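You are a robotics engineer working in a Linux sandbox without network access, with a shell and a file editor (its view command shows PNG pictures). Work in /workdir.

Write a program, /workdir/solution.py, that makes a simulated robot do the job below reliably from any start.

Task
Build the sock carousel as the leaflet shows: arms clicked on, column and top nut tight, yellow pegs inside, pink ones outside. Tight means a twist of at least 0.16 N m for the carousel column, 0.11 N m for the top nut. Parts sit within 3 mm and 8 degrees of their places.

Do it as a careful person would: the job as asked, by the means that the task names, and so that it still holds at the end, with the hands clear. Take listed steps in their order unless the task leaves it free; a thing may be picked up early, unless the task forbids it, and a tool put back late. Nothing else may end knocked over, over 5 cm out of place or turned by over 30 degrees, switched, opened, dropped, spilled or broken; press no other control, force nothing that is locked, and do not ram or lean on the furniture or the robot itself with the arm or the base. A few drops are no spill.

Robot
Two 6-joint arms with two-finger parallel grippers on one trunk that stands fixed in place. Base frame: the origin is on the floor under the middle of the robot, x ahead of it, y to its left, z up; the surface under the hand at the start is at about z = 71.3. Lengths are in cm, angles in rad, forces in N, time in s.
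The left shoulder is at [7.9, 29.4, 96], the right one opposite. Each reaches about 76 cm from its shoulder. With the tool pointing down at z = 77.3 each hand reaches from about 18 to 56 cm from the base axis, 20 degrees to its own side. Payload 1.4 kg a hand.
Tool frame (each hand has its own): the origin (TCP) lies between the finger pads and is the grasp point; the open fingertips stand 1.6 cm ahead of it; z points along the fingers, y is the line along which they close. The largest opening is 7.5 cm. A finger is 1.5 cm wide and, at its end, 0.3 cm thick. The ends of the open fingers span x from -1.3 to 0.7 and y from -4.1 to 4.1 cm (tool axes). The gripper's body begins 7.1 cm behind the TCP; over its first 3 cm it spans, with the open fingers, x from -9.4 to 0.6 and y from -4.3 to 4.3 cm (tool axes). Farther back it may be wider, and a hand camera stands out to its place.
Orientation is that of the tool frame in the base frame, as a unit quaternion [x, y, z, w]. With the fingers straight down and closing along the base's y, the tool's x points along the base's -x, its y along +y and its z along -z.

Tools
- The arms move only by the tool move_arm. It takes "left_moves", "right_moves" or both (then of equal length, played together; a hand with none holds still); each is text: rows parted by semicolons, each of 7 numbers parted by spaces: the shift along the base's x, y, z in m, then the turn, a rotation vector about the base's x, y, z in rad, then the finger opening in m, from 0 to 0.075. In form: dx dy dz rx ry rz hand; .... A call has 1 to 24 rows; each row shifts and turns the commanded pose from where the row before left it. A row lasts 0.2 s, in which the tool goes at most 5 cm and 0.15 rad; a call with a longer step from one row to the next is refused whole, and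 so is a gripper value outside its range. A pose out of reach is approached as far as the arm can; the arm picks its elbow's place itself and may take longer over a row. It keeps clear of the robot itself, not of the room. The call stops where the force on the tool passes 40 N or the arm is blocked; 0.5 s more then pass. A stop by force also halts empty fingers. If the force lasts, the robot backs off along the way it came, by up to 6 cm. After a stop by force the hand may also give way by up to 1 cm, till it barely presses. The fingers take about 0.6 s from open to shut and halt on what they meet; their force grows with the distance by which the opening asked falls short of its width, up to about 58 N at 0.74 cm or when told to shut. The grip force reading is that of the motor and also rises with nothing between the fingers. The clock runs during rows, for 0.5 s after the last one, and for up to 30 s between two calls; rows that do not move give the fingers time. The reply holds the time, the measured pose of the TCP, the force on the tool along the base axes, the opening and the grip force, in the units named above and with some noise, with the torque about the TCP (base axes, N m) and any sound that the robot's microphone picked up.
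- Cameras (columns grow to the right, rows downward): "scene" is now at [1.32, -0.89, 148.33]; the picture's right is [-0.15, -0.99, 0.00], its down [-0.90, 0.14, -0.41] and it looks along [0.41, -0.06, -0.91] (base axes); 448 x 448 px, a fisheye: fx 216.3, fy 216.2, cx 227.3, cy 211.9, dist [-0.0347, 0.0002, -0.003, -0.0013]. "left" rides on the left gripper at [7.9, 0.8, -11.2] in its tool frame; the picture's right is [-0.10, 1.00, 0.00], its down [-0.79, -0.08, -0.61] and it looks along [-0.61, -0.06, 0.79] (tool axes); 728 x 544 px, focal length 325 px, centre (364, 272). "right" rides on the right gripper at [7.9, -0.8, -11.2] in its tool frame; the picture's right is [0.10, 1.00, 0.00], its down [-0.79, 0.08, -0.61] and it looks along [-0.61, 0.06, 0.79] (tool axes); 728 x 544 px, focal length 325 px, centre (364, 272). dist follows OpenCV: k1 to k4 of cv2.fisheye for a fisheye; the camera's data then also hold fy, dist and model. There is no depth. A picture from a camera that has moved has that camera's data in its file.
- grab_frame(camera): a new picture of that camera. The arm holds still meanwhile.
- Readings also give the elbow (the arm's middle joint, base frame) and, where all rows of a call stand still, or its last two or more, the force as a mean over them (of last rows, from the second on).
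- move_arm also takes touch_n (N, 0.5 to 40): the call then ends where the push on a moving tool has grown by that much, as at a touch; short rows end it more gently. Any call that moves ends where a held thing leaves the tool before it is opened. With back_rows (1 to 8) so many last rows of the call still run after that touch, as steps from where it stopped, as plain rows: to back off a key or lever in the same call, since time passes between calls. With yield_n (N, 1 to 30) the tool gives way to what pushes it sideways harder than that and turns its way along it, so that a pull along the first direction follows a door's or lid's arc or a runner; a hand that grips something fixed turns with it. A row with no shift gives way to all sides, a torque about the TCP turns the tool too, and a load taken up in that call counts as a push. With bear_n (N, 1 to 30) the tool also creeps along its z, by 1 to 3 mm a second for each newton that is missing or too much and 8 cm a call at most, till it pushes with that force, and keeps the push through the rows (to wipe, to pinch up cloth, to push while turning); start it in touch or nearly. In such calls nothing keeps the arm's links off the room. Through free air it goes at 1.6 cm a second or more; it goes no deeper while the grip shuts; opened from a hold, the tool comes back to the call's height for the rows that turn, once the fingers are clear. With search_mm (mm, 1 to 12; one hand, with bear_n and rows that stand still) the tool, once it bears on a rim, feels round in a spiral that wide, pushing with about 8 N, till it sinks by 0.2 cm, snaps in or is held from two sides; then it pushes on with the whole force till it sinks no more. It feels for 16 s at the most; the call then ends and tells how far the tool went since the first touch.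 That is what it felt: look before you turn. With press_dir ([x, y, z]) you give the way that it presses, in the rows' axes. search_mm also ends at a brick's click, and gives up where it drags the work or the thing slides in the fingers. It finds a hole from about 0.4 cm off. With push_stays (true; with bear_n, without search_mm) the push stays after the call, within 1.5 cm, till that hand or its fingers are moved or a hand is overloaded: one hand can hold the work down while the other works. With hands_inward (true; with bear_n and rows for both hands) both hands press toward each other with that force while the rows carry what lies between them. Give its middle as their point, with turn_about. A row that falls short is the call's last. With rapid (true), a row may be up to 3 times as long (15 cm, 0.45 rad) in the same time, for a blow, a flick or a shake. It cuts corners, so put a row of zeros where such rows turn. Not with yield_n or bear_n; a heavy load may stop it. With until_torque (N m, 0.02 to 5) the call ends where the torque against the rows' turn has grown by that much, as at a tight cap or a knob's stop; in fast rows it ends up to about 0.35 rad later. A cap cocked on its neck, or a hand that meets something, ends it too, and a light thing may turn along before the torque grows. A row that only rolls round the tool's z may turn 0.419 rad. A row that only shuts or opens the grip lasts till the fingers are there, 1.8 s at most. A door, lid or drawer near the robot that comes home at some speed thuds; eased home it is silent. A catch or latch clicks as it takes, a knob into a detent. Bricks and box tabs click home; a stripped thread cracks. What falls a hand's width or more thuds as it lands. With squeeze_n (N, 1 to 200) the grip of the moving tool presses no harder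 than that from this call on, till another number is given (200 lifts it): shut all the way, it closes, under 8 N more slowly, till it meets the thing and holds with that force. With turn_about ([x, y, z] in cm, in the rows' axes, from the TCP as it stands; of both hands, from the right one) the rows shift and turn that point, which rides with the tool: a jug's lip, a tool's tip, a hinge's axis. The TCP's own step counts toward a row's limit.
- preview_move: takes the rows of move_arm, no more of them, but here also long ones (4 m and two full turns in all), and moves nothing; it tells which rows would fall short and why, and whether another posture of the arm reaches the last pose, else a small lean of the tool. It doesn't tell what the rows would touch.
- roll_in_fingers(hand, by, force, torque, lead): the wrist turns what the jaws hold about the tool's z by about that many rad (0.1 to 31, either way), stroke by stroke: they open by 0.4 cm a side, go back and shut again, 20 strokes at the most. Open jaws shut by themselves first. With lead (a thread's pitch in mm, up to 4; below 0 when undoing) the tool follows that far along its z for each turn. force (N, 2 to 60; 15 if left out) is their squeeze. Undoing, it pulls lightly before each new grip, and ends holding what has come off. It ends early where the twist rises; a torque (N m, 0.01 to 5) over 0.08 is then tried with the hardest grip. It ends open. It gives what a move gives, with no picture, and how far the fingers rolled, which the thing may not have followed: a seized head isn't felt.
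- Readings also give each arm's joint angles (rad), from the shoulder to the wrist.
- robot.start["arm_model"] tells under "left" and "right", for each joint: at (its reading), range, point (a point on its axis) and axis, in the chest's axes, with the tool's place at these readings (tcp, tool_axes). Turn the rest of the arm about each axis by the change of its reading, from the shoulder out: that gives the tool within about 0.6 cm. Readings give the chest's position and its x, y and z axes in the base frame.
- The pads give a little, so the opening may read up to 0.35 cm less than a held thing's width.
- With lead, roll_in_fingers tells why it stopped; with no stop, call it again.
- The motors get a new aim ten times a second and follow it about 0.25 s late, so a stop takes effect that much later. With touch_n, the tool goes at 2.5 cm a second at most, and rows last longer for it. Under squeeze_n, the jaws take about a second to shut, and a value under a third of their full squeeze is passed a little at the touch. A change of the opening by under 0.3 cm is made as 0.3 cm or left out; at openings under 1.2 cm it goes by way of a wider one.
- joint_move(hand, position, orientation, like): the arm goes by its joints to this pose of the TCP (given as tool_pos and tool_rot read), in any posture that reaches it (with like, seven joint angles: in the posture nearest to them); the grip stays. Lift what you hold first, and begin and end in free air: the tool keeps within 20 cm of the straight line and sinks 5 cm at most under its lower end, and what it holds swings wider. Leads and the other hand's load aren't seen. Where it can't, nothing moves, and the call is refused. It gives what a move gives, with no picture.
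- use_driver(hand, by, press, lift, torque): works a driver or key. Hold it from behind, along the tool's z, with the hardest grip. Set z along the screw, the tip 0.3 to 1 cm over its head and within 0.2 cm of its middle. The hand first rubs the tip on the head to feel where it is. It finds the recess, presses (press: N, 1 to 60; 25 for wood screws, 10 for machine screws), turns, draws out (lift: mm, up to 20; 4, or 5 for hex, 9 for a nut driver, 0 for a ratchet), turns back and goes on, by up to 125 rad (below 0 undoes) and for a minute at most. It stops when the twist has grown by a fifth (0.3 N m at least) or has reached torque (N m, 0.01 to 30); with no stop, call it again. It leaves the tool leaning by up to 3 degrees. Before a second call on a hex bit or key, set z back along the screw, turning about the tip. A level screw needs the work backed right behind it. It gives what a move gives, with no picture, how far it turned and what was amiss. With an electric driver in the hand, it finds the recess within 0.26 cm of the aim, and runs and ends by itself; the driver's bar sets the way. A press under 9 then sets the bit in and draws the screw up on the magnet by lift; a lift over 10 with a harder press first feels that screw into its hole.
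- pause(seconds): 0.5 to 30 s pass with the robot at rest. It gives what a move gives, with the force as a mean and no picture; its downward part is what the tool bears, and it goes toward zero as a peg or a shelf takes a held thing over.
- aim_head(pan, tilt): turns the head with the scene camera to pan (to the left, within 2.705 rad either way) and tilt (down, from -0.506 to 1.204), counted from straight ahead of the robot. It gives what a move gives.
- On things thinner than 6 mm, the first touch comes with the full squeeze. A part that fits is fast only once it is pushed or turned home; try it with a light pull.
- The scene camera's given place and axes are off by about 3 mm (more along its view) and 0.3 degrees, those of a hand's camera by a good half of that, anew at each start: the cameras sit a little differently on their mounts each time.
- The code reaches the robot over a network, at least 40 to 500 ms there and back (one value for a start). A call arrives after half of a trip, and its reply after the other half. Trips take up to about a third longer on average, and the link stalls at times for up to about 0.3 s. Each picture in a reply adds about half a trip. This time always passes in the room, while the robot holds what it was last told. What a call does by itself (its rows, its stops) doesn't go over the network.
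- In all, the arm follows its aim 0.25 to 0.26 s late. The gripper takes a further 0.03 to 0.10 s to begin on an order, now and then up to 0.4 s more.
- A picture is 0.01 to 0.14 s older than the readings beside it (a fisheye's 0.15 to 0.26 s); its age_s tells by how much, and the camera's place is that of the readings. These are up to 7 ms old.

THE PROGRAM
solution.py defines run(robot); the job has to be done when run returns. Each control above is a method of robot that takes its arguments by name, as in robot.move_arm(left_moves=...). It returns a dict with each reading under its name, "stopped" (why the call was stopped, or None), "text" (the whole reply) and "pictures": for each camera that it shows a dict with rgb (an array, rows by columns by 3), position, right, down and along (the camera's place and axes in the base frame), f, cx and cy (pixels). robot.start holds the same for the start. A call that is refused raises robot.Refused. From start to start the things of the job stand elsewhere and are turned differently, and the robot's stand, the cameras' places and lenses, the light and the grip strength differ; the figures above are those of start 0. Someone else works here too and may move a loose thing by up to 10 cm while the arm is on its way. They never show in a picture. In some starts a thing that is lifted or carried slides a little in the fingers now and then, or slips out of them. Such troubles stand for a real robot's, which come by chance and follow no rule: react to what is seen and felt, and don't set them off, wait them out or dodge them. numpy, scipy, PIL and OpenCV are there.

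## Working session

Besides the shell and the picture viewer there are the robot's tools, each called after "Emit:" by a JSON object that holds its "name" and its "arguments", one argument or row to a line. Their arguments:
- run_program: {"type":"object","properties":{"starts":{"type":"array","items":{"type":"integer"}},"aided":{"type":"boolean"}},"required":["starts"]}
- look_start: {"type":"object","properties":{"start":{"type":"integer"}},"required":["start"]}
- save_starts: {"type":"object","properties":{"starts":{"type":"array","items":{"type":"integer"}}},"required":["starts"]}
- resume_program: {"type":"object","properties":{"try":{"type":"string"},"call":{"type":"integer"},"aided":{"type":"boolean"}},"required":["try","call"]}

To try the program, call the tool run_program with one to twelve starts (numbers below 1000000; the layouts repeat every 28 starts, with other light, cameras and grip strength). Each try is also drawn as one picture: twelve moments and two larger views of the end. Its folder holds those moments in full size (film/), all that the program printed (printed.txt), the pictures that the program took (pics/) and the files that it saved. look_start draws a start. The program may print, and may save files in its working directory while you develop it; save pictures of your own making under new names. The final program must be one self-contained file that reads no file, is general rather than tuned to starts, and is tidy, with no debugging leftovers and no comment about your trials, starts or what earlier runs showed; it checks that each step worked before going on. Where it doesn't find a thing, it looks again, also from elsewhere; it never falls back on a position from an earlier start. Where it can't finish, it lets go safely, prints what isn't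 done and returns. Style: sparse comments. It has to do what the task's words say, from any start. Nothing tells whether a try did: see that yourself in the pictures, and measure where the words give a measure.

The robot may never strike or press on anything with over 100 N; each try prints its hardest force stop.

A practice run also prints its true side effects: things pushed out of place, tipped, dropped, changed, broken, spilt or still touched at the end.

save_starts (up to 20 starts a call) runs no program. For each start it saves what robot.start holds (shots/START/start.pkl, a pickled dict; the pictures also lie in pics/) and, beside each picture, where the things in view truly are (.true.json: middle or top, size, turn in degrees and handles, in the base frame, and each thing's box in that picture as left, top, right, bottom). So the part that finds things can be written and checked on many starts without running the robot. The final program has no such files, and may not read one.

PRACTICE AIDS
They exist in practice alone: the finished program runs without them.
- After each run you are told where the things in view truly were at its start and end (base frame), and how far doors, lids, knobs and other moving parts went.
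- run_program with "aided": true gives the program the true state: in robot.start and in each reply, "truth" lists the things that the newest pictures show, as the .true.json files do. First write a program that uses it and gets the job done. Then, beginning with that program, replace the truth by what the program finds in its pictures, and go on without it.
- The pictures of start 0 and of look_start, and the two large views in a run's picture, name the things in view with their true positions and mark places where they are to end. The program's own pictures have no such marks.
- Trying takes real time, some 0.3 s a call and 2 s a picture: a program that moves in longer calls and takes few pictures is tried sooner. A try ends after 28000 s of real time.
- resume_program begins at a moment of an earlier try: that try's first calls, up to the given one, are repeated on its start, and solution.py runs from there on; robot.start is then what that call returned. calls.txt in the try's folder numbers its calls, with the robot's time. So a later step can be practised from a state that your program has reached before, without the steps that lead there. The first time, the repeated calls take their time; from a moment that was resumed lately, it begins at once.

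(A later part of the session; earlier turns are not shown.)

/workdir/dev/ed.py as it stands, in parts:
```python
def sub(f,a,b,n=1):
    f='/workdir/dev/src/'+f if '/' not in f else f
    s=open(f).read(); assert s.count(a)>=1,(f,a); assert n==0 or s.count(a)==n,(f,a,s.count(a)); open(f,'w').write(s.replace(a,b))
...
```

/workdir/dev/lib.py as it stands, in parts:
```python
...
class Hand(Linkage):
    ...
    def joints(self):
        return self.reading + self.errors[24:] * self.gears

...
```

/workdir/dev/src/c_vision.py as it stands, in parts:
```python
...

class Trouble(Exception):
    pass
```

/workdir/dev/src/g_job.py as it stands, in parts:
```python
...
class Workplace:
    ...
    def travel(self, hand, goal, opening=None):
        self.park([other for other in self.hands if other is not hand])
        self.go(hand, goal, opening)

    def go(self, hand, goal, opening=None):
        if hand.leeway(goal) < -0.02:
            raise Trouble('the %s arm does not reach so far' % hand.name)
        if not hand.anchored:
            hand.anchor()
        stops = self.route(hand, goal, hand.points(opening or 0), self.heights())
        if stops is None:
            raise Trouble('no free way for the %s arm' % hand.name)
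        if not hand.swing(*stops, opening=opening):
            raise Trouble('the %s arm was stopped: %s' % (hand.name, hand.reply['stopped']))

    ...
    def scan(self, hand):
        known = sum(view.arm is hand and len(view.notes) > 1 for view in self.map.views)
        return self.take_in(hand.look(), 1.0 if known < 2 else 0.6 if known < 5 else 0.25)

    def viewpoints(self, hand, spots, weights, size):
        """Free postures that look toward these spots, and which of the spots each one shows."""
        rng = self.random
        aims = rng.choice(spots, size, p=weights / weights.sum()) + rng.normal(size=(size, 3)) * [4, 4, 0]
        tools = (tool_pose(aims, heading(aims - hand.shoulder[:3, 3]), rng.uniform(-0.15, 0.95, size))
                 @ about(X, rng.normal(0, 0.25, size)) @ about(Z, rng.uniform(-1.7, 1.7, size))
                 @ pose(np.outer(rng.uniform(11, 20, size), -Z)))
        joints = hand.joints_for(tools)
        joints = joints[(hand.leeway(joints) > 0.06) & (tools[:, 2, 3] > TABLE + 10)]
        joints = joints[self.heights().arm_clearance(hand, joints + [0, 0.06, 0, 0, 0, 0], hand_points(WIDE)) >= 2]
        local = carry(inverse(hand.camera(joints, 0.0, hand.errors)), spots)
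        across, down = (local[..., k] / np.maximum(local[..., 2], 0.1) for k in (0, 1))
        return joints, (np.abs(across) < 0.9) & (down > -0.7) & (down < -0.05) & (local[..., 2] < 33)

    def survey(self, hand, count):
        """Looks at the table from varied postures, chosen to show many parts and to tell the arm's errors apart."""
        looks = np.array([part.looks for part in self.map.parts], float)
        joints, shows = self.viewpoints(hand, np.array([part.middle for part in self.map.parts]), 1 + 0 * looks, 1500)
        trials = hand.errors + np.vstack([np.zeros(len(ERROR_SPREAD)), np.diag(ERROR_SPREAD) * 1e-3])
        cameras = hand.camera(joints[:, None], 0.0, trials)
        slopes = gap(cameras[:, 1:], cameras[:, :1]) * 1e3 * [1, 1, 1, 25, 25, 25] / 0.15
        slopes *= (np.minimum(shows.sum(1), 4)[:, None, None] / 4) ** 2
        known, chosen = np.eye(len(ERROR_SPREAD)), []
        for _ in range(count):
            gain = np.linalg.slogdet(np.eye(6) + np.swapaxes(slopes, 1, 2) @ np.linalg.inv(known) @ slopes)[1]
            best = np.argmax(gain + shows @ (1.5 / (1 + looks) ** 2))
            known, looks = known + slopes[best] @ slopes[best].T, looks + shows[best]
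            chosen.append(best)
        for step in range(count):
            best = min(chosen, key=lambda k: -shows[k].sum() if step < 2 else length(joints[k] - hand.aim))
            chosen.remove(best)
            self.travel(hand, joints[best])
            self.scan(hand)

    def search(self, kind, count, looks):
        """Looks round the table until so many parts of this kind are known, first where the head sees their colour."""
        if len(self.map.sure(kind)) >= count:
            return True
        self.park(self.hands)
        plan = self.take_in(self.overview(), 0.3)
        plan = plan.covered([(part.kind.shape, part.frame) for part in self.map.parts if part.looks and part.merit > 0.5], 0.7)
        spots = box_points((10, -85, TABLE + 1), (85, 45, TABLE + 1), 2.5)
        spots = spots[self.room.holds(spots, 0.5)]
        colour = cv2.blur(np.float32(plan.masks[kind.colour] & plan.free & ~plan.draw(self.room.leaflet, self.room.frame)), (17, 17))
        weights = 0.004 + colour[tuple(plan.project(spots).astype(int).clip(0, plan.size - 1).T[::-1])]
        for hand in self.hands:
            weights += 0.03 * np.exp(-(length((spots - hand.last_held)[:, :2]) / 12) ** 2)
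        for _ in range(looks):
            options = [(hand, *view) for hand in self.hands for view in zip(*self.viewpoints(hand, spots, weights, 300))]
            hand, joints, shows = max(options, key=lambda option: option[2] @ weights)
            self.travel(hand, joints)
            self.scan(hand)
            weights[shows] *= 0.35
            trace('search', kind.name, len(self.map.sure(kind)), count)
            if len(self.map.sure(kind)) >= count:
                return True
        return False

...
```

```bash
cd /workdir; cat dev/devrun.py dev/xlib.py; cat dev/sim.py; cat dev/ed.py; cat dev/p; cat dev/brief.py dev/notes.py dev/ov.py dev/ovs.py dev/film.py
```

```text
import pickle,time,sys,io,traceback
np.set_printoptions(precision=2,suppress=True,linewidth=200)
class Logged:
    def __init__(s,robot,base=0):
        s._r=robot; s.start=robot.start; s.Refused=robot.Refused; s.log=[]; s.n=base; s.truth=robot.start.get('truth')
    def __getattr__(s,name):
        def f(**kw):
            try: r=getattr(s._r,name)(**kw)
            except s.Refused as e:
                s.n+=1; s.log.append(dict(kind=name,kw=kw,refused=str(e),n=s.n)); raise
            s.n+=1; s.truth=r.get('truth',s.truth); d=dict(r)
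            if d.get('pictures'): d['pictures']={c:dict(p,rgb=cv2.imencode('.png',p['rgb'])[1]) for c,p in d['pictures'].items()}
            s.log.append(dict(kind=name,kw=kw,r=d,n=s.n)); return r
        return f
    def save(s): pickle.dump(dict(start=s.start,log=s.log),open('log.pkl','wb'))
def _registry():
    g=globals(); reg={'kind%d'%i:k for i,k in enumerate(KINDS)}
    reg.update({'cls'+n:v for n,v in g.items() if isinstance(v,type) and v.__module__==Hand.__module__})
    return reg
def dump_state(obj,name):
    reg={id(v):k for k,v in _registry().items()}
    class P(pickle.Pickler):
        def persistent_id(s,o):
            if isinstance(o,Logged): return 'robot'
            if isinstance(o,(Picture,Heights)): return 'none'
            return reg.get(id(o))
    P(open(name,'wb')).dump(obj)
def load_state(name,robot):
    reg=_registry(); reg['robot']=robot; reg['none']=None
    class U(pickle.Unpickler):
        def persistent_load(s,k): return reg[k]
    return U(open(name,'rb')).load()
def true_things(robot,word): return [t for t in robot.truth or [] if word in t['name']]
def tr(robot,*words): return [(x['centre'],x['yaw'],x['tilt'],x['foot_top_z'][0]) for w in words for x in true_things(robot,w) if 'thumb' not in x['name']]
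def near(robot,word,p,r=4): return [(x['centre'],x['yaw'],x['tilt'],x['foot_top_z'][0]) for x in true_things(robot,word) if length(np.array(x['centre'])[:2]-p[:2])<r and x['centre'][2]>p[2]-5]
def trace(*a):
    W=WORK[0]
    print('[%d]'%W.robot.n if W else '',*['%.2f'%x if isinstance(x,float) else x for x in a])
def say(h,tag,word=None):
    r=h.reply; t=r['text']; extra=[l for l in t.split('\n') if not l.startswith(('left','right','time','chest','head'))]
    print('[%d] %s t=%.0f'%(h.robot.n,tag,r['time_s']),h.here[:3,3],'lag',np.round((h.joints-h.aim)*100,1),'w %.2f F'%h.width,h.force,'T',h.torque,'|',' '.join(extra)[:200],near(h.robot,word,h.here[:3,3]) if word else '')
def boot(robot,path):
    import re
    robot=Logged(robot,int(re.findall(r'(\d+)\.pkl',path)[0])); W=load_state(path,robot); WORK[0]=W
    for h in W.hands:
        if not hasattr(h,'gears'): h.gears=np.tanh((h.aim-h.reading)/0.003); h.heard=''
    for v in W.map.views:
        if not hasattr(v,'gears'): v.gears=None if v.lag is None else np.tanh(v.lag/0.003); W.map.old=True
    if W.map.__dict__.pop('old',0): W.map.adjust()
    W.__dict__.setdefault('tight',{COLUMN}); W.doubt=0
    for h in W.hands: h.__dict__.setdefault('last_held',np.full(3,-100.))
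    if W.carousel: W.carousel.update()
    return robot,W
def checkpoint(W,loud=True):
    dump_state(W,'state_%d.pkl'%W.robot.n); print('== state %d t=%.0f cpu=%.0f'%(W.robot.n,max(h.reply['time_s'] for h in W.hands),time.process_time()),[(k.name,i) for k,i in W.carousel.filled][-1:])
def report(W,robot=None):
    for q in W.map.parts: print('  %-11s'%q.kind.name,q.middle,'%.0f'%(heading(q.frame[:3,0 if q.upright else 2])*57.3),q.upright,q.looks,'%.2f'%q.merit)
def overlay(p,items,box=(164,30,564,400),sc=2):
    x0,y0,x1,y1=box
    im=cv2.resize(np.uint8(p.rgb[y0:y1,x0:x1,::-1]),None,fx=sc,fy=sc,interpolation=cv2.INTER_CUBIC); im=np.uint8(255*(im/255.)**0.7)
    for shape,frame,col in items:
        eye=point(inverse(frame),p.eye); pts,_,_=shape.edges(eye,3*length(eye-shape.middle)/p.focal); pts=carry(frame,pts); pts=pts[p.shows(pts,shape)]
        for u in (p.project(pts)-[x0,y0]+0.5)*sc-0.5: cv2.circle(im,(int(u[0]*16),int(u[1]*16)),12,col,-1,cv2.LINE_AA,4)
    return im
def debug(hand,p,a,b,c):
    W=WORK[0]; n=hand.robot.n; C=W.carousel
    im=overlay(p,([(hand.load.kind.shape,a.frame,(0,0,255))] if a else [])+[(C.stem,b.frame,(0,255,255))]+([(C.rotor,c.frame,(0,255,0))] if c else []))
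    m=' '.join('%.2f/%d'%(x.met,x.count) for x in (a,b,c) if x)
    cv2.putText(im,'%d %s'%(n,m),(5,25),0,0.8,(255,255,0),2); cv2.imwrite('ov_%04d.jpg'%n,im)
    print('   [%d] met'%n,m,'seat',hand.load.seat[:3,3] if a else '','dz %.2f'%(b.frame[2,3]-74),'spun',C.spun[:3,3],np.round(angles(C.spun[:3,:3])*57.3,1),[t[1:3] for t in tr(hand.robot,'hub')])
WORK=[None]
"""offline planning on true layouts: python3 dev/sim.py 'starts' [v]"""
import sys,time,json,pickle; sys.path.insert(0,'/workdir/dev')
import build
exec(build.source()); np.set_printoptions(precision=1,suppress=True,linewidth=200)
def trace(*a): pass
NAMES={'weighted carousel foot':FOOT,'carousel hub':HUB,'carousel arm':ARM,'yellow sock peg':PEGS['yellow'],'pink sock peg':PEGS['pink'],'carousel column':COLUMN,'top nut':NUT,'peg block':BLOCK}
class Rob: pass
def part_of(t):
    k=NAMES[t['name']]; f=lying_at(k,k.rests[0][0],np.radians(t['yaw']),np.array(t['centre'])); return Part(k,f,0.9,looks=3,rest=f)
def world(s):
    r=Rob(); r.start=pickle.load(open(f'/workdir/shots/{s}/start.pkl','rb'))
    W=Builder.__new__(Builder); W.robot=r; W.random=np.random.default_rng(s); W.hands=[Hand(r,n) for n in('left','right')]; W.doubt=0; W.tight=set()
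    for h in W.hands: h.aim=h.reading=W.parking(h)
    W.room=Room(plan_view(r.start['pictures']['scene'])); W.ground=Heights.ground(W.room,W.hands); W.map=Map(W.room,W.hands)
    T={}
    for c in ['scene','left','right']:
        for t in json.load(open(f'/workdir/shots/{s}/pics/000_{c}.true.json'))['things']: T[(t['name'],tuple(t['centre']))]=t
    W.leaf=[t for t in T.values() if t['name']=='carousel leaflet']
    W.map.parts=[part_of(t) for t in T.values() if t['name'] in NAMES]
    foot=W.map.of(FOOT)[0]; W.map.parts.remove(foot); W.carousel=Carousel(foot.middle); W.carousel.spun=about(Z,W.random.uniform(0,PI/2))
    return W
def picture(W,marks=(),k=6):
    H=W.heights(); im=np.uint8(255-np.clip((H.top-74)*25+40*(H.top>74),0,255)); im=cv2.cvtColor(im,cv2.COLOR_GRAY2BGR)
    P=lambda p:(int((p[1]-H.CORNER[1])/H.STEP),int((p[0]-H.CORNER[0])/H.STEP))
    for h in W.hands:
        for r in (56,66,72): cv2.circle(im,P(h.shoulder[:2,3]),int(r/H.STEP),(200,150,150),1)
    for q in W.map.parts:
        col={'yellow':(0,200,220),'pink':(180,100,255),'teal':(140,140,0),'wood':(30,90,160),'white':(255,100,0)}[q.kind.colour]
        cv2.fillConvexPoly(im,cv2.convexHull(np.int32([P(p) for p in carry(q.frame,q.kind.shape.corners)])),col)
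        if q.kind is ARM: cv2.circle(im,P(point(q.frame,[PIN_HOLE,0,0])),3,(0,0,0),-1)
    for p in marks: cv2.circle(im,P(p),22,(0,0,255),2)
    return np.ascontiguousarray(im[150:530,100:760][::-1,::-1])
if __name__=='__main__':
  ims=[]
  for s in eval(sys.argv[1]):
    t0=time.time()
    try: W=world(s)
    except Exception as e: print(s,'no world',repr(e)); continue
    C=W.carousel; out=[]; bad=[]; im0=None; marks=[]; W0=world(s)
    for kind in FITTINGS:
        n=0
        while W.loose(kind) and W.map.of(kind):
            try:
                m=W.choose(kind); n+=1
                if n>10: raise Trouble('loops')
            except Trouble as e:
                ps=list(W.map.of(kind)); bad.append((kind.name,str(e)[:20],[(p.middle[:2],int(min(length((p.middle-h.shoulder[:3,3])[:2]) for h in W.hands))) for p in ps])); marks+=[p.middle for p in ps]
                W.map.parts=[p for p in W.map.parts if p not in ps]; break
            if m.spin: out.append('s%.0f'%(m.spin*57.3)); C.spun=about(Z,m.spin)@C.spun
            out.append('%s%s%s%.0f:%.1f'%(kind.name[0].upper() if (m.index is not None) else '~'+m.part.kind.name[0],m.hand.name[0],'*' if m.grip.costs[0]-0.5*m.grip.leans[0]**2>0.1 else '',m.grip.leans[0]*57.3,m.cost))
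            if (m.index is not None): W.map.parts.remove(m.part); C.filled.append((kind,m.index)); C.update()
            else: m.part.frame=m.target
        while W.loose(kind): C.filled.append((kind,[i for i in range(4) if (kind,i) not in C.filled][0])); C.update()
    print(s,'%.0fs'%(time.time()-t0),' '.join(out),'\n     BAD %s'%bad if bad else '',flush=True)
    im=picture(W0,marks); cv2.putText(im,str(s),(5,25),0,0.9,(0,0,255),2); ims.append(im)
  while len(ims)%3: ims.append(0*ims[0])
  cv2.imwrite('/workdir/dev/%s.png'%(sys.argv[2] if len(sys.argv)>2 else 'a'),np.vstack([np.hstack(ims[i:i+3]) for i in range(0,len(ims),3)]))
def sub(f,a,b,n=1):
    f='/workdir/dev/src/'+f if '/' not in f else f
    s=open(f).read(); assert s.count(a)>=1,(f,a); assert n==0 or s.count(a)==n,(f,a,s.count(a)); open(f,'w').write(s.replace(a,b))
def between(f,a,b,new):
    f='/workdir/dev/src/'+f if '/' not in f else f
    s=open(f).read(); i=s.index(a); j=s.index(b,i) if b else len(s); open(f,'w').write(s[:i]+new+s[j:])
#!/bin/bash
d=$(ls -d /workdir/runs/* | tail -1); echo $d $(ls $d | grep state); cat $d/printed.txt | head -n ${2:-1000} | cut -c1-${1:-240}
import sys; sys.path.insert(0,'/workdir/dev')
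from film import *
np.set_printoptions(precision=2,suppress=True,linewidth=220)
d,L=runlog(sys.argv[1]); want=eval(sys.argv[2]); word=sys.argv[3] if len(sys.argv)>3 else None
for e in L['log']:
    if e['n'] in want:
        kw=e['kw']; h='left' if 'left_moves' in kw or kw.get('hand')=='left' or kw.get('camera')=='left' else 'right'
        r=e.get('r')
        if not r: print(e['n'],e['refused']); continue
        if e['kind']=='grab_frame': print(e['n'],'look'); continue
        mv=kw.get(h+'_moves',''); rows=np.array([list(map(float,x.split())) for x in mv.split(';')]) if mv else np.zeros((1,7))
        opts={k:v for k,v in kw.items() if not k.endswith('_moves') and e['kind']=='move_arm'}
        T=[(np.array(t['centre']),t['yaw'],t['tilt']) for t in r.get('truth') or [] if word and word in t['name'] and np.linalg.norm(np.array(t['centre'])-r[h+'_tool_pos'])<9]
        print(e['n'],h[0],e['kind'][:4],len(rows),rows[:,:3].sum(0)*100,'o%.1f'%(rows[-1,6]*100),opts or '','pos',np.array(r[h+'_tool_pos']),'w',r[h+'_gripper_width'],'g',r[h+'_grip_force'],'F',np.array(r[h+'_wrist_force']),'Tz',r[h+'_torque'][2],r.get('heard') or '',(r['stopped'] or '')[:70],*T)
import sys; sys.path.insert(0,'/workdir/dev')
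from film import *
d,L=runlog(sys.argv[1])
for e in L['log']:
    if 'r' not in e: print(e['n'],'REFUSED',e['refused'][:200]); continue
    x=[l for l in e['r']['text'].split('\n') if l and not l.startswith(('left','right','time','chest','head'))]
    if x and e['kind']!='grab_frame': print(e['n'],e['kind'],' | '.join(x)[:260])
import sys; sys.path.insert(0,'/workdir/dev')
from lib import *
from film import runlog,shots,dec
import pickle
np.set_printoptions(precision=3,suppress=True,linewidth=200)
def overlay(p,items,box=None,sc=2,im=None):
    x0,y0,x1,y1=box or (0,0,728,440)
    if im is None:
        im=cv2.resize(np.uint8(p.rgb[y0:y1,x0:x1,::-1]),None,fx=sc,fy=sc,interpolation=cv2.INTER_CUBIC)
        im=np.uint8(255*(im/255.)**0.7)
    for shape,frame,col in items:
        eye=point(inverse(frame),p.eye); pts,_,_=shape.edges(eye,3*length(eye-shape.middle)/p.focal); pts=carry(frame,pts); pts=pts[p.shows(pts,shape)]
        for u in (p.project(pts)-[x0,y0]+0.5)*sc-0.5: cv2.circle(im,(int(u[0]*16),int(u[1]*16)),12,col,-1,cv2.LINE_AA,4)
    return im
def tile(ims,nc,name='/workdir/dev/a.png'):
    ims=list(ims)
    while len(ims)%nc: ims.append(0*ims[0])
    cv2.imwrite(name,np.vstack([np.hstack(ims[i:i+nc]) for i in range(0,len(ims),nc)]))
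class Dummy: pass
def state(path):
    import lib
    reg={'kind%d'%i:k for i,k in enumerate(KINDS)}; reg.update({'cls'+n:v for n,v in vars(lib).items() if isinstance(v,type)}); reg['robot']=None; reg['none']=None
    class U(pickle.Unpickler):
        def persistent_load(s,k): return reg[k]
    return U(open(path,'rb')).load()
import sys,glob,cv2,numpy as np
d=sorted(glob.glob('/workdir/runs/%03d_start%s'%(int(sys.argv[1].partition('.')[0]),sys.argv[1].partition('.')[2] or '*')))[0]
F=sorted(glob.glob(d+'/ov_*.jpg')); N=[int(f[-8:-4]) for f in F]; print(N)
want=eval(sys.argv[2]); nc=int(sys.argv[3]); sc=float(sys.argv[4])
ims=[cv2.imread(f) for k,(f,n) in enumerate(zip(F,N)) if n in want or k-len(F) in want]
ims=[cv2.resize(i,(int(800*sc),int(740*sc)),interpolation=cv2.INTER_AREA) for i in ims]
while len(ims)%nc: ims.append(0*ims[0])
cv2.imwrite('/workdir/dev/a.png',np.vstack([np.hstack(ims[i:i+nc]) for i in range(0,len(ims),nc)]))
"""python3 dev/film.py RUN 'call numbers' ncols scale box"""
import pickle,sys,cv2,numpy as np,glob
def runlog(run):
    n,_,st=str(run).partition('.')
    d=sorted(glob.glob(f'/workdir/runs/{int(n):03d}_start{st or "*"}'))[0]
    return d,pickle.load(open(d+'/log.pkl','rb'))
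def shots(L):
    for e in L['log']:
        for c,p in (e.get('r',{}).get('pictures') or {}).items(): yield e['n'],c,p,e
def dec(p): return dict(p,rgb=cv2.imdecode(p['rgb'],1))
if __name__=='__main__':
    d,L=runlog(sys.argv[1]); P=list(shots(L)); print([n for n,*_ in P])
    want=eval(sys.argv[2]); nc=int(sys.argv[3]); sc=float(sys.argv[4]); x0,y0,x1,y1=eval(sys.argv[5]) if len(sys.argv)>5 else (0,0,728,420)
    ims=[]
    for k,(n,c,p,e) in enumerate(P):
        if n in want or k-len(P) in want:
            im=dec(p)['rgb'][...,::-1]
            if im.shape[1]!=728: im=cv2.copyMakeBorder(im,0,96,0,280,0)
            im=cv2.resize(im[y0:y1,x0:x1],None,fx=sc,fy=sc,interpolation=cv2.INTER_CUBIC if sc>1 else cv2.INTER_AREA)
            cv2.putText(im,'%d %s'%(n,c[0]),(5,20),0,0.6,(0,255,255),2); ims.append(im)
    while len(ims)%nc: ims.append(np.zeros_like(ims[0]))
    cv2.imwrite('/workdir/dev/a.png',np.vstack([np.hstack(ims[i:i+nc]) for i in range(0,len(ims),nc)]))
```

```bash
cd /workdir; ls runs | tail -15; ls runs/037_start0; ls shots | head -50; cat shots/0/*/000_scene.true.json 2>/dev/null | head -c 1200; ls shots/0 shots/0/pics
```

```text
032_start1
033_start1
034_start1
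035_start1
036_start1
037_start0
037_start1
037_start2
037_start3
037_start4
037_start5
037_start6
037_start7
037_start8
037_start9
calls.txt
film
film.png
log.pkl
pics
printed.txt
solution.py
state_45.pkl
0
1
10
11
12
13
14
15
16
17
18
19
2
20
21
22
23
24
25
26
27
28
29
3
30
31
4
5
6
7
8
9
{"time_s": 0.0, "things": [{"name": "weighted carousel foot", "centre": [32.7, 24.5, 75.8], "size": [13.2, 13.2, 3.6], "yaw": -36.0, "tilt": 0, "foot_top_z": [74.0, 77.6], "box": [132, 209, 166, 243]}, {"name": "carousel hub", "centre": [74.6, 6.7, 75.1], "size": [5.8, 5.8, 2.1], "yaw": 25.0, "tilt": 0, "foot_top_z": [74.0, 76.1], "box": [181, 132, 194, 142]}, {"name": "carousel arm", "centre": [37.4, -1.4, 74.5], "size": [9.8, 1.8, 1.0], "yaw": -51.0, "tilt": 0, "foot_top_z": [74.0, 75.0], "box": [203, 194, 225, 215]}, {"name": "carousel arm", "centre": [27.2, 6.5, 74.5], "size": [9.8, 1.8, 1.0], "yaw": 29.0, "tilt": 0, "foot_top_z": [74.0, 75.0], "box": [187, 221, 206, 246]}, {"name": "carousel arm", "centre": [39.1, 6.8, 74.5], "size": [9.8, 1.8, 1.0], "yaw": -41.0, "tilt": 0, "foot_top_z": [74.0, 75.0], "box": [183, 193, 202, 216]}, {"name": "carousel arm", "centre": [48.4, 8.9, 74.5], "size": [9.8, 1.8, 1.0], "yaw": 126.0, "tilt": 0, "foot_top_z": [74.0, 75.0], "box": [174, 176, 196, 193]}, {"name": "yellow sock peg", "centre": [67.0, -0.1, 76.6], "size": [2.0, 1.4, 5.3], "yaw": -161.0, "tilt": 0, "foot_top_z": [74.0, 79.3]}, {"name": "yellow sock peg", "centre": [54.3, -17.0,shots/0:
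pics
start.pkl

shots/0/pics:
000_left.json
000_left.png
000_left.true.json
000_right.json
000_right.png
000_right.true.json
000_scene.json
000_scene.png
000_scene.true.json
```

```bash
cd /workdir; python3 - <<'E'
import sys; sys.path.insert(0,'dev')
from ed import *
sub('g_job.py',"""            chosen.remove(best)
            self.travel(hand, joints[best])
            self.scan(hand)
""","""            chosen.remove(best)
            self.look_from(hand, joints[best])
""")
sub('g_job.py',"""            self.travel(hand, joints)
            self.scan(hand)
            weights[shows]""","""            self.look_from(hand, joints)
            weights[shows]""")
sub('g_job.py',"""    def viewpoints(self""","""    def look_from(self, hand, joints):
        try:
            self.travel(hand, joints)
        except NoWay:
            return
        self.scan(hand)

    def viewpoints(self""")
sub('g_job.py',"raise Trouble('no free way for","raise NoWay('no free way for")
sub('c_vision.py',"""class Trouble(Exception):
    pass
""","""class Trouble(Exception):
    pass


class NoWay(Trouble):
    pass
""")
E
dev/go "" "" "W.attempt(W.look_round); checkpoint(W)"
```

```text
(no output)
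```

Emit:
{"name": "run_program", "arguments": {
  "starts": [10,11,12,13,14,15,16,17,18],
  "aided": true
}}

```text
start 10: the program ran to its end; ended at 87 s after 42 calls; force stops 0; side effects: none; picture: runs/038_start10/film.png
truly, at the start (base frame, cm): weighted carousel foot middle [39.4, 8.0, 75.8], turned -93.0 degrees; carousel hub middle [46.6, -19.7, 75.1], turned 74.0 degrees; carousel arm middle [28.4, 4.2, 74.5], turned -100.0 degrees; carousel arm middle [20.4, -10.3, 74.5], turned -92.0 degrees; carousel arm middle [28.3, -14.2, 74.5], turned -179.0 degrees; carousel arm middle [39.0, -18.5, 74.5], turned -90.0 degrees; yellow sock peg middle [44.8, -33.7, 76.6], turned -51.0 degrees; yellow sock peg middle [24.9, -19.9, 76.6], turned 56.0 degrees; yellow sock peg middle [49.7, -35.2, 76.6], turned -15.0 degrees; yellow sock peg middle [34.3, -2.8, 76.6], turned -39.0 degrees; pink sock peg middle [22.4, -37.6, 76.6], turned -57.0 degrees; pink sock peg middle [33.8, -37.3, 76.6], turned 131.0 degrees; pink sock peg middle [24.7, -5.7, 76.6], turned -107.0 degrees; pink sock peg middle [41.3, -8.4, 76.6], turned 63.0 degrees; carousel column middle [48.1, -7.4, 75.6], turned 98.0 degrees; top nut middle [60.6, -38.9, 75.0], turned 106.0 degrees
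truly, at the end (base frame, cm): weighted carousel foot middle [39.4, 8.0, 75.8], turned -93.0 degrees; carousel hub middle [46.6, -19.7, 75.1], turned 74.0 degrees; carousel arm middle [28.4, 4.2, 74.5], turned -100.0 degrees; carousel arm middle [20.4, -10.3, 74.5], turned -92.0 degrees; carousel arm middle [28.3, -14.2, 74.5], turned -179.0 degrees; carousel arm middle [39.0, -18.5, 74.5], turned -90.0 degrees; yellow sock peg middle [44.8, -33.7, 76.6], turned -51.0 degrees; yellow sock peg middle [49.7, -35.2, 76.6], turned -15.0 degrees; yellow sock peg middle [34.3, -2.8, 76.6], turned -39.0 degrees; pink sock peg middle [33.8, -37.3, 76.6], turned 131.0 degrees; pink sock peg middle [41.3, -8.4, 76.6], turned 63.0 degrees; carousel column middle [48.1, -7.4, 75.6], turned 98.0 degrees; top nut middle [60.6, -38.9, 75.0], turned 106.0 degrees; peg block middle [32.5, -29.5, 75.2], turned -90.0 degrees; carousel leaflet middle [63.2, -7.5, 87.3], turned -94.0 degrees; winch bridge middle [38.5, 47.0, 74.4], turned -90.0 degrees
== state 42 t=86 cpu=17 []

start 11: the program ran to its end; ended at 95 s after 45 calls; force stops 0; side effects: none; picture: runs/038_start11/film.png
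truly, at the start (base frame, cm): weighted carousel foot middle [26.4, 16.9, 75.8], turned -35.0 degrees; carousel hub middle [70.5, -4.0, 75.1], turned -40.0 degrees; carousel arm middle [25.4, -1.4, 74.5], turned -43.0 degrees; carousel arm middle [33.6, 1.6, 74.5], turned -31.0 degrees; carousel arm middle [44.6, 6.6, 74.5], turned -47.0 degrees; carousel arm middle [38.8, 23.6, 74.5], turned -33.0 degrees; yellow sock peg middle [40.7, -2.7, 76.6], turned 0.0 degrees; yellow sock peg middle [46.0, -22.4, 76.6], turned 103.0 degrees; yellow sock peg middle [55.0, -11.3, 76.6], turned 58.0 degrees; pink sock peg middle [48.8, -18.0, 76.6], turned 118.0 degrees; pink sock peg middle [61.5, -1.0, 76.6], turned -108.0 degrees; pink sock peg middle [39.1, 14.1, 76.6], turned 63.0 degrees; pink sock peg middle [55.3, -16.2, 76.6], turned 44.0 degrees; carousel column middle [49.6, 14.6, 75.6], turned -11.0 degrees; top nut middle [57.2, 2.9, 75.0], turned -121.0 degrees; carousel leaflet middle [55.4, 28.5, 87.3], turned -45.0 degrees
truly, at the end (base frame, cm): weighted carousel foot middle [26.4, 16.9, 75.8], turned -35.0 degrees; carousel hub middle [70.5, -4.0, 75.1], turned -40.0 degrees; carousel arm middle [25.4, -1.4, 74.5], turned -43.0 degrees; carousel arm middle [33.6, 1.6, 74.5], turned -31.0 degrees; carousel arm middle [44.6, 6.6, 74.5], turned -47.0 degrees; carousel arm middle [38.8, 23.6, 74.5], turned -33.0 degrees; yellow sock peg middle [46.0, -22.4, 76.6], turned 103.0 degrees; yellow sock peg middle [65.6, -11.5, 76.6], turned 122.0 degrees; yellow sock peg middle [55.0, -11.3, 76.6], turned 58.0 degrees; pink sock peg middle [48.8, -18.0, 76.6], turned 118.0 degrees; pink sock peg middle [61.5, -1.0, 76.6], turned -108.0 degrees; pink sock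 peg middle [55.3, -16.2, 76.6], turned 44.0 degrees; carousel column middle [49.6, 14.6, 75.6], turned -11.0 degrees; top nut middle [57.2, 2.9, 75.0], turned -121.0 degrees; peg block middle [47.4, -8.5, 75.2], turned -45.0 degrees; spacer sleeve middle [19.8, 53.0, 76.3], turned -45.0 degrees
== state 45 t=95 cpu=18 []

start 12: the program ran to its end; ended at 118 s after 44 calls; force stops 0; side effects: none; picture: runs/038_start12/film.png
truly, at the start (base frame, cm): weighted carousel foot middle [31.2, 19.4, 75.8], turned -52.0 degrees; carousel hub middle [56.7, 4.2, 75.1], turned -25.0 degrees; carousel arm middle [34.8, -3.0, 74.5], turned -32.0 degrees; carousel arm middle [61.6, -22.4, 74.5], turned 156.0 degrees; carousel arm middle [40.6, 2.2, 74.5], turned -38.0 degrees; carousel arm middle [46.5, 2.2, 74.5], turned -44.0 degrees; yellow sock peg middle [61.5, -11.7, 76.6], turned -99.0 degrees; yellow sock peg middle [48.9, -5.6, 76.6], turned -93.0 degrees; yellow sock peg middle [71.9, 3.7, 76.6], turned -62.0 degrees; yellow sock peg middle [44.1, -5.0, 76.6], turned -125.0 degrees; pink sock peg middle [22.8, 4.0, 76.6], turned 27.0 degrees; pink sock peg middle [48.6, 8.4, 76.6], turned -110.0 degrees; pink sock peg middle [45.9, 13.8, 76.6], turned 20.0 degrees; pink sock peg middle [24.9, 8.7, 76.6], turned -132.0 degrees; carousel column middle [51.1, 12.7, 79.9], turned 133.0 degrees; top nut middle [64.4, -2.6, 75.0], turned 66.0 degrees
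truly, at the end (base frame, cm): weighted carousel foot middle [31.2, 19.4, 75.8], turned -52.0 degrees; carousel hub middle [56.7, 4.2, 75.1], turned -25.0 degrees; carousel arm middle [34.8, -3.0, 74.5], turned -32.0 degrees; carousel arm middle [61.6, -22.4, 74.5], turned 156.0 degrees; carousel arm middle [40.6, 2.2, 74.5], turned -38.0 degrees; carousel arm middle [46.5, 2.2, 74.5], turned -44.0 degrees; yellow sock peg middle [61.5, -11.7, 76.6], turned -99.0 degrees; yellow sock peg middle [48.9, -5.6, 76.6], turned -93.0 degrees; yellow sock peg middle [71.9, 3.7, 76.6], turned -62.0 degrees; yellow sock peg middle [44.1, -5.0, 76.6], turned -125.0 degrees; pink sock peg middle [48.6, 8.4, 76.6], turned -110.0 degrees; pink sock peg middle [45.9, 13.8, 76.6], turned 20.0 degrees; carousel column middle [51.1, 12.7, 79.9], turned 133.0 degrees; top nut middle [64.4, -2.6, 75.0], turned 66.0 degrees; peg block middle [50.9, -12.0, 75.2], turned -45.0 degrees; winch leaflet middle [21.8, 67.1, 88.7], turned -45.0 degrees
== state 44 t=117 cpu=18 []

start 13: the program ran to its end; ended at 104 s after 46 calls; force stops 0; side effects: none; picture: runs/038_start13/film.png
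truly, at the start (base frame, cm): weighted carousel foot middle [28.0, 23.6, 75.8], turned -50.0 degrees; carousel hub middle [52.8, 8.1, 75.1], turned -39.0 degrees; carousel arm middle [27.5, 6.3, 74.5], turned -39.0 degrees; carousel arm middle [60.9, -11.0, 74.5], turned 12.0 degrees; carousel arm middle [38.9, 0.2, 74.5], turned -43.0 degrees; carousel arm middle [42.0, 7.1, 74.5], turned -44.0 degrees; yellow sock peg middle [47.9, -21.2, 76.6], turned -40.0 degrees; yellow sock peg middle [40.7, -19.1, 76.6], turned 25.0 degrees; yellow sock peg middle [33.2, 12.2, 76.6], turned 35.0 degrees; pink sock peg middle [33.7, 5.9, 76.6], turned -164.0 degrees; pink sock peg middle [26.6, -3.1, 76.6], turned -32.0 degrees; pink sock peg middle [71.2, 4.2, 76.6], turned 65.0 degrees; carousel column middle [42.7, 16.1, 75.6], turned 107.0 degrees; top nut middle [64.5, -1.9, 75.0], turned -46.0 degrees; carousel leaflet middle [54.7, 28.7, 87.3], turned -43.0 degrees; peg block middle [47.4, -8.5, 75.2], turned -45.0 degrees
truly, at the end (base frame, cm): weighted carousel foot middle [28.0, 23.6, 75.8], turned -50.0 degrees; carousel hub middle [52.8, 8.1, 75.1], turned -39.0 degrees; carousel arm middle [27.5, 6.3, 74.5], turned -39.0 degrees; carousel arm middle [60.9, -11.0, 74.5], turned 12.0 degrees; carousel arm middle [38.9, 0.2, 74.5], turned -43.0 degrees; carousel arm middle [42.0, 7.1, 74.5], turned -44.0 degrees; yellow sock peg middle [48.9, 2.9, 76.6], turned 14.0 degrees; yellow sock peg middle [47.9, -21.2, 76.6], turned -40.0 degrees; yellow sock peg middle [33.2, 12.2, 76.6], turned 35.0 degrees; pink sock peg middle [33.7, 5.9, 76.6], turned -164.0 degrees; carousel column middle [42.7, 16.1, 75.6], turned 107.0 degrees; top nut middle [64.5,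 -1.9, 75.0], turned -46.0 degrees; thumb nut middle [19.3, 44.3, 74.7], turned 135.0 degrees; spacer sleeve middle [23.7, 49.1, 76.3], turned -45.0 degrees; spacer sleeve middle [19.8, 53.0, 76.3], turned -45.0 degrees; carousel leaflet middle [54.7, 28.7, 87.3], turned -43.0 degrees
[46] search arm 4 4
== state 46 t=104 cpu=21 []

start 14: the program ran to its end; ended at 105 s after 43 calls; force stops 0; side effects: none; picture: runs/038_start14/film.png
truly, at the start (base frame, cm): weighted carousel foot middle [46.6, 6.4, 75.8], turned -81.0 degrees; carousel hub middle [58.1, -21.3, 75.1], turned 166.0 degrees; carousel arm middle [35.7, -16.8, 74.5], turned -92.0 degrees; carousel arm middle [40.9, -15.4, 74.5], turned -99.0 degrees; carousel arm middle [45.4, -17.0, 74.5], turned -86.0 degrees; carousel arm middle [49.7, -16.5, 74.5], turned -82.0 degrees; yellow sock peg middle [55.5, -46.3, 76.6], turned 5.0 degrees; yellow sock peg middle [41.2, -42.5, 76.6], turned 136.0 degrees; yellow sock peg middle [33.1, -7.9, 76.6], turned -19.0 degrees; yellow sock peg middle [31.7, -16.7, 76.6], turned 178.0 degrees; pink sock peg middle [54.5, -29.5, 76.6], turned 105.0 degrees; pink sock peg middle [64.4, -42.4, 76.6], turned 50.0 degrees; pink sock peg middle [32.3, -1.7, 76.6], turned 60.0 degrees; pink sock peg middle [39.8, -7.3, 76.6], turned -169.0 degrees; carousel column middle [55.4, -7.4, 75.6], turned 8.0 degrees; top nut middle [73.6, -38.1, 75.0], turned 130.0 degrees
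truly, at the end (base frame, cm): weighted carousel foot middle [46.6, 6.4, 75.8], turned -81.0 degrees; carousel hub middle [58.1, -21.3, 75.1], turned 166.0 degrees; carousel arm middle [35.7, -16.8, 74.5], turned -92.0 degrees; carousel arm middle [40.9, -15.4, 74.5], turned -99.0 degrees; carousel arm middle [45.4, -17.0, 74.5], turned -86.0 degrees; carousel arm middle [49.7, -16.5, 74.5], turned -82.0 degrees; yellow sock peg middle [55.5, -46.3, 76.6], turned 5.0 degrees; yellow sock peg middle [41.2, -42.5, 76.6], turned 136.0 degrees; yellow sock peg middle [33.1, -7.9, 76.6], turned -19.0 degrees; yellow sock peg middle [31.7, -16.7, 76.6], turned 178.0 degrees; pink sock peg middle [54.5, -29.5, 76.6], turned 105.0 degrees; pink sock peg middle [64.4, -42.4, 76.6], turned 50.0 degrees; pink sock peg middle [32.3, -1.7, 76.6], turned 60.0 degrees; pink sock peg middle [39.8, -7.3, 76.6], turned -169.0 degrees; carousel column middle [55.4, -7.4, 75.6], turned 8.0 degrees; top nut middle [73.6, -38.1, 75.0], turned 130.0 degrees
== state 43 t=105 cpu=21 []

start 15: the program ran to its end; ended at 96 s after 44 calls; force stops 0; side effects: none; picture: runs/038_start15/film.png
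truly, at the start (base frame, cm): weighted carousel foot middle [35.2, 22.9, 75.8], turned -81.0 degrees; carousel hub middle [60.0, 6.7, 75.1], turned -46.0 degrees; carousel arm middle [41.5, -8.6, 74.5], turned -107.0 degrees; carousel arm middle [36.4, 4.2, 74.5], turned 127.0 degrees; carousel arm middle [47.4, 0.7, 74.5], turned 130.0 degrees; carousel arm middle [49.4, 7.0, 74.5], turned -47.0 degrees; yellow sock peg middle [47.4, 15.5, 76.6], turned -94.0 degrees; yellow sock peg middle [57.0, 15.4, 76.6], turned 11.0 degrees; yellow sock peg middle [54.7, 11.1, 76.6], turned -52.0 degrees; pink sock peg middle [61.2, -20.8, 76.6], turned 35.0 degrees; pink sock peg middle [54.9, -22.9, 76.6], turned -23.0 degrees; pink sock peg middle [50.7, -19.8, 76.6], turned 146.0 degrees; pink sock peg middle [29.2, 3.7, 76.6], turned -154.0 degrees; carousel column middle [71.0, -7.6, 75.6], turned 81.0 degrees; top nut middle [65.4, 1.0, 75.0], turned 125.0 degrees; crank grip middle [24.0, 37.5, 75.7], turned 135.0 degrees
truly, at the end (base frame, cm): weighted carousel foot middle [35.2, 22.9, 75.8], turned -81.0 degrees; carousel hub middle [60.0, 6.7, 75.1], turned -46.0 degrees; carousel arm middle [41.5, -8.6, 74.5], turned -107.0 degrees; carousel arm middle [36.4, 4.2, 74.5], turned 127.0 degrees; carousel arm middle [47.4, 0.7, 74.5], turned 130.0 degrees; carousel arm middle [49.4, 7.0, 74.5], turned -47.0 degrees; yellow sock peg middle [47.4, 15.5, 76.6], turned -94.0 degrees; yellow sock peg middle [57.0, 15.4, 76.6], turned 11.0 degrees; yellow sock peg middle [62.1, -11.2, 76.6], turned 179.0 degrees; yellow sock peg middle [54.7, 11.1, 76.6], turned -52.0 degrees; pink sock peg middle [61.2, -20.8, 76.6], turned 35.0 degrees; pink sock peg middle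 [54.9, -22.9, 76.6], turned -23.0 degrees; pink sock peg middle [50.7, -19.8, 76.6], turned 146.0 degrees; pink sock peg middle [29.2, 3.7, 76.6], turned -154.0 degrees; carousel column middle [71.0, -7.6, 75.6], turned 81.0 degrees; top nut middle [65.4, 1.0, 75.0], turned 125.0 degrees
== state 44 t=96 cpu=18 []

start 16: the program ran to its end; ended at 95 s after 41 calls; force stops 0; side effects: none; picture: runs/038_start16/film.png
truly, at the start (base frame, cm): weighted carousel foot middle [34.1, 19.3, 75.8], turned -40.0 degrees; carousel hub middle [66.0, -17.7, 75.1], turned 162.0 degrees; carousel arm middle [29.0, -6.2, 74.5], turned 125.0 degrees; carousel arm middle [43.3, -3.0, 74.5], turned 165.0 degrees; carousel arm middle [60.2, 0.8, 74.5], turned 26.0 degrees; carousel arm middle [44.0, 5.2, 74.5], turned -51.0 degrees; yellow sock peg middle [59.9, -13.6, 76.6], turned 132.0 degrees; yellow sock peg middle [39.7, -8.8, 76.6], turned -60.0 degrees; yellow sock peg middle [49.9, 10.7, 76.6], turned -27.0 degrees; yellow sock peg middle [53.5, 13.4, 76.6], turned -44.0 degrees; pink sock peg middle [35.6, -3.6, 76.6], turned 68.0 degrees; pink sock peg middle [35.0, 3.2, 76.6], turned 143.0 degrees; pink sock peg middle [66.0, -1.0, 76.6], turned 70.0 degrees; pink sock peg middle [44.2, 14.8, 76.6], turned -118.0 degrees; carousel column middle [23.0, 6.6, 75.6], turned 139.0 degrees; top nut middle [73.9, -7.9, 75.0], turned -27.0 degrees
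truly, at the end (base frame, cm): weighted carousel foot middle [34.1, 19.3, 75.8], turned -40.0 degrees; carousel hub middle [66.0, -17.7, 75.1], turned 162.0 degrees; carousel arm middle [29.0, -6.2, 74.5], turned 125.0 degrees; carousel arm middle [43.3, -3.0, 74.5], turned 165.0 degrees; carousel arm middle [60.2, 0.8, 74.5], turned 26.0 degrees; carousel arm middle [44.0, 5.2, 74.5], turned -51.0 degrees; yellow sock peg middle [59.9, -13.6, 76.6], turned 132.0 degrees; yellow sock peg middle [39.7, -8.8, 76.6], turned -60.0 degrees; yellow sock peg middle [49.9, 10.7, 76.6], turned -27.0 degrees; yellow sock peg middle [53.5, 13.4, 76.6], turned -44.0 degrees; pink sock peg middle [35.6, -3.6, 76.6], turned 68.0 degrees; pink sock peg middle [35.0, 3.2, 76.6], turned 143.0 degrees; pink sock peg middle [66.0, -1.0, 76.6], turned 70.0 degrees; pink sock peg middle [44.2, 14.8, 76.6], turned -118.0 degrees; carousel column middle [23.0, 6.6, 75.6], turned 139.0 degrees; top nut middle [73.9, -7.9, 75.0], turned -27.0 degrees
== state 41 t=94 cpu=18 []

start 17: the program ran to its end; ended at 91 s after 42 calls; force stops 0; side effects: none; picture: runs/038_start17/film.png
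truly, at the start (base frame, cm): weighted carousel foot middle [34.3, -4.1, 75.8], turned -78.0 degrees; carousel hub middle [26.1, -52.7, 75.1], turned -47.0 degrees; carousel arm middle [19.7, -22.3, 74.5], turned 93.0 degrees; carousel arm middle [24.0, -24.7, 74.5], turned -96.0 degrees; carousel arm middle [30.3, -20.8, 74.5], turned -79.0 degrees; yellow sock peg middle [43.0, -37.6, 76.6], turned -106.0 degrees; yellow sock peg middle [38.1, -39.3, 76.6], turned 163.0 degrees; yellow sock peg middle [21.1, -2.5, 76.6], turned 67.0 degrees; yellow sock peg middle [52.4, -51.8, 76.6], turned 14.0 degrees; pink sock peg middle [18.2, -30.5, 76.6], turned -177.0 degrees; pink sock peg middle [53.3, -47.8, 76.6], turned -28.0 degrees; pink sock peg middle [34.8, -33.4, 76.6], turned -172.0 degrees; pink sock peg middle [32.9, -50.9, 76.6], turned 12.0 degrees; carousel column middle [41.0, -19.6, 75.6], turned -36.0 degrees; top nut middle [42.5, -31.1, 75.0], turned -97.0 degrees; peg block middle [25.2, -38.3, 75.2], turned -86.0 degrees
truly, at the end (base frame, cm): weighted carousel foot middle [34.3, -4.1, 75.8], turned -78.0 degrees; carousel hub middle [26.1, -52.7, 75.1], turned -47.0 degrees; carousel arm middle [19.7, -22.3, 74.5], turned 93.0 degrees; carousel arm middle [24.0, -24.7, 74.5], turned -96.0 degrees; carousel arm middle [30.3, -20.8, 74.5], turned -79.0 degrees; carousel arm middle [15.0, -51.9, 74.5], turned -159.0 degrees; yellow sock peg middle [43.0, -37.6, 76.6], turned -106.0 degrees; yellow sock peg middle [38.1, -39.3, 76.6], turned 163.0 degrees; yellow sock peg middle [52.4, -51.8, 76.6], turned 14.0 degrees; pink sock peg middle [53.3, -47.8, 76.6], turned -28.0 degrees; pink sock peg middle [34.8, -33.4, 76.6], turned -172.0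 degrees; pink sock peg middle [32.9, -50.9, 76.6], turned 12.0 degrees; carousel column middle [41.0, -19.6, 75.6], turned -36.0 degrees; top nut middle [42.5, -31.1, 75.0], turned -97.0 degrees; peg block middle [25.2, -38.3, 75.2], turned -86.0 degrees; guide roller middle [32.5, 50.5, 75.3], turned -90.0 degrees
== state 42 t=91 cpu=17 []

start 18: the program ran to its end; ended at 99 s after 44 calls; force stops 0; side effects: none; picture: runs/038_start18/film.png
truly, at the start (base frame, cm): weighted carousel foot middle [27.9, 24.0, 75.8], turned -109.0 degrees; carousel hub middle [55.3, -15.0, 75.1], turned -74.0 degrees; carousel arm middle [30.2, -4.7, 74.5], turned 0.0 degrees; carousel arm middle [33.6, 1.3, 74.5], turned -44.0 degrees; carousel arm middle [38.8, 3.6, 74.5], turned -41.0 degrees; carousel arm middle [38.7, 12.3, 74.5], turned -56.0 degrees; yellow sock peg middle [61.9, -1.9, 76.6], turned -108.0 degrees; yellow sock peg middle [35.7, -10.4, 76.6], turned 140.0 degrees; yellow sock peg middle [46.1, 2.0, 76.6], turned -149.0 degrees; yellow sock peg middle [44.3, 14.9, 76.6], turned -130.0 degrees; pink sock peg middle [24.2, 1.7, 76.6], turned 67.0 degrees; pink sock peg middle [53.9, -23.5, 76.6], turned 68.0 degrees; pink sock peg middle [33.4, 10.5, 76.6], turned -56.0 degrees; pink sock peg middle [46.4, 11.4, 76.6], turned 42.0 degrees; carousel column middle [54.0, 5.1, 75.6], turned -2.0 degrees; top nut middle [68.0, -4.7, 75.0], turned -13.0 degrees
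truly, at the end (base frame, cm): weighted carousel foot middle [27.9, 24.0, 75.8], turned -109.0 degrees; carousel hub middle [55.3, -15.0, 75.1], turned -74.0 degrees; carousel arm middle [30.2, -4.7, 74.5], turned 0.0 degrees; carousel arm middle [33.6, 1.3, 74.5], turned -44.0 degrees; carousel arm middle [38.8, 3.6, 74.5], turned -41.0 degrees; carousel arm middle [38.7, 12.3, 74.5], turned -56.0 degrees; yellow sock peg middle [61.9, -1.9, 76.6], turned -108.0 degrees; yellow sock peg middle [35.7, -10.4, 76.6], turned 140.0 degrees; yellow sock peg middle [46.1, 2.0, 76.6], turned -149.0 degrees; yellow sock peg middle [44.3, 14.9, 76.6], turned -130.0 degrees; pink sock peg middle [24.2, 1.7, 76.6], turned 67.0 degrees; pink sock peg middle [53.9, -23.5, 76.6], turned 68.0 degrees; pink sock peg middle [33.4, 10.5, 76.6], turned -56.0 degrees; pink sock peg middle [46.4, 11.4, 76.6], turned 42.0 degrees; carousel column middle [54.0, 5.1, 75.6], turned -2.0 degrees; top nut middle [68.0, -4.7, 75.0], turned -13.0 degrees
== state 44 t=99 cpu=19 []
```

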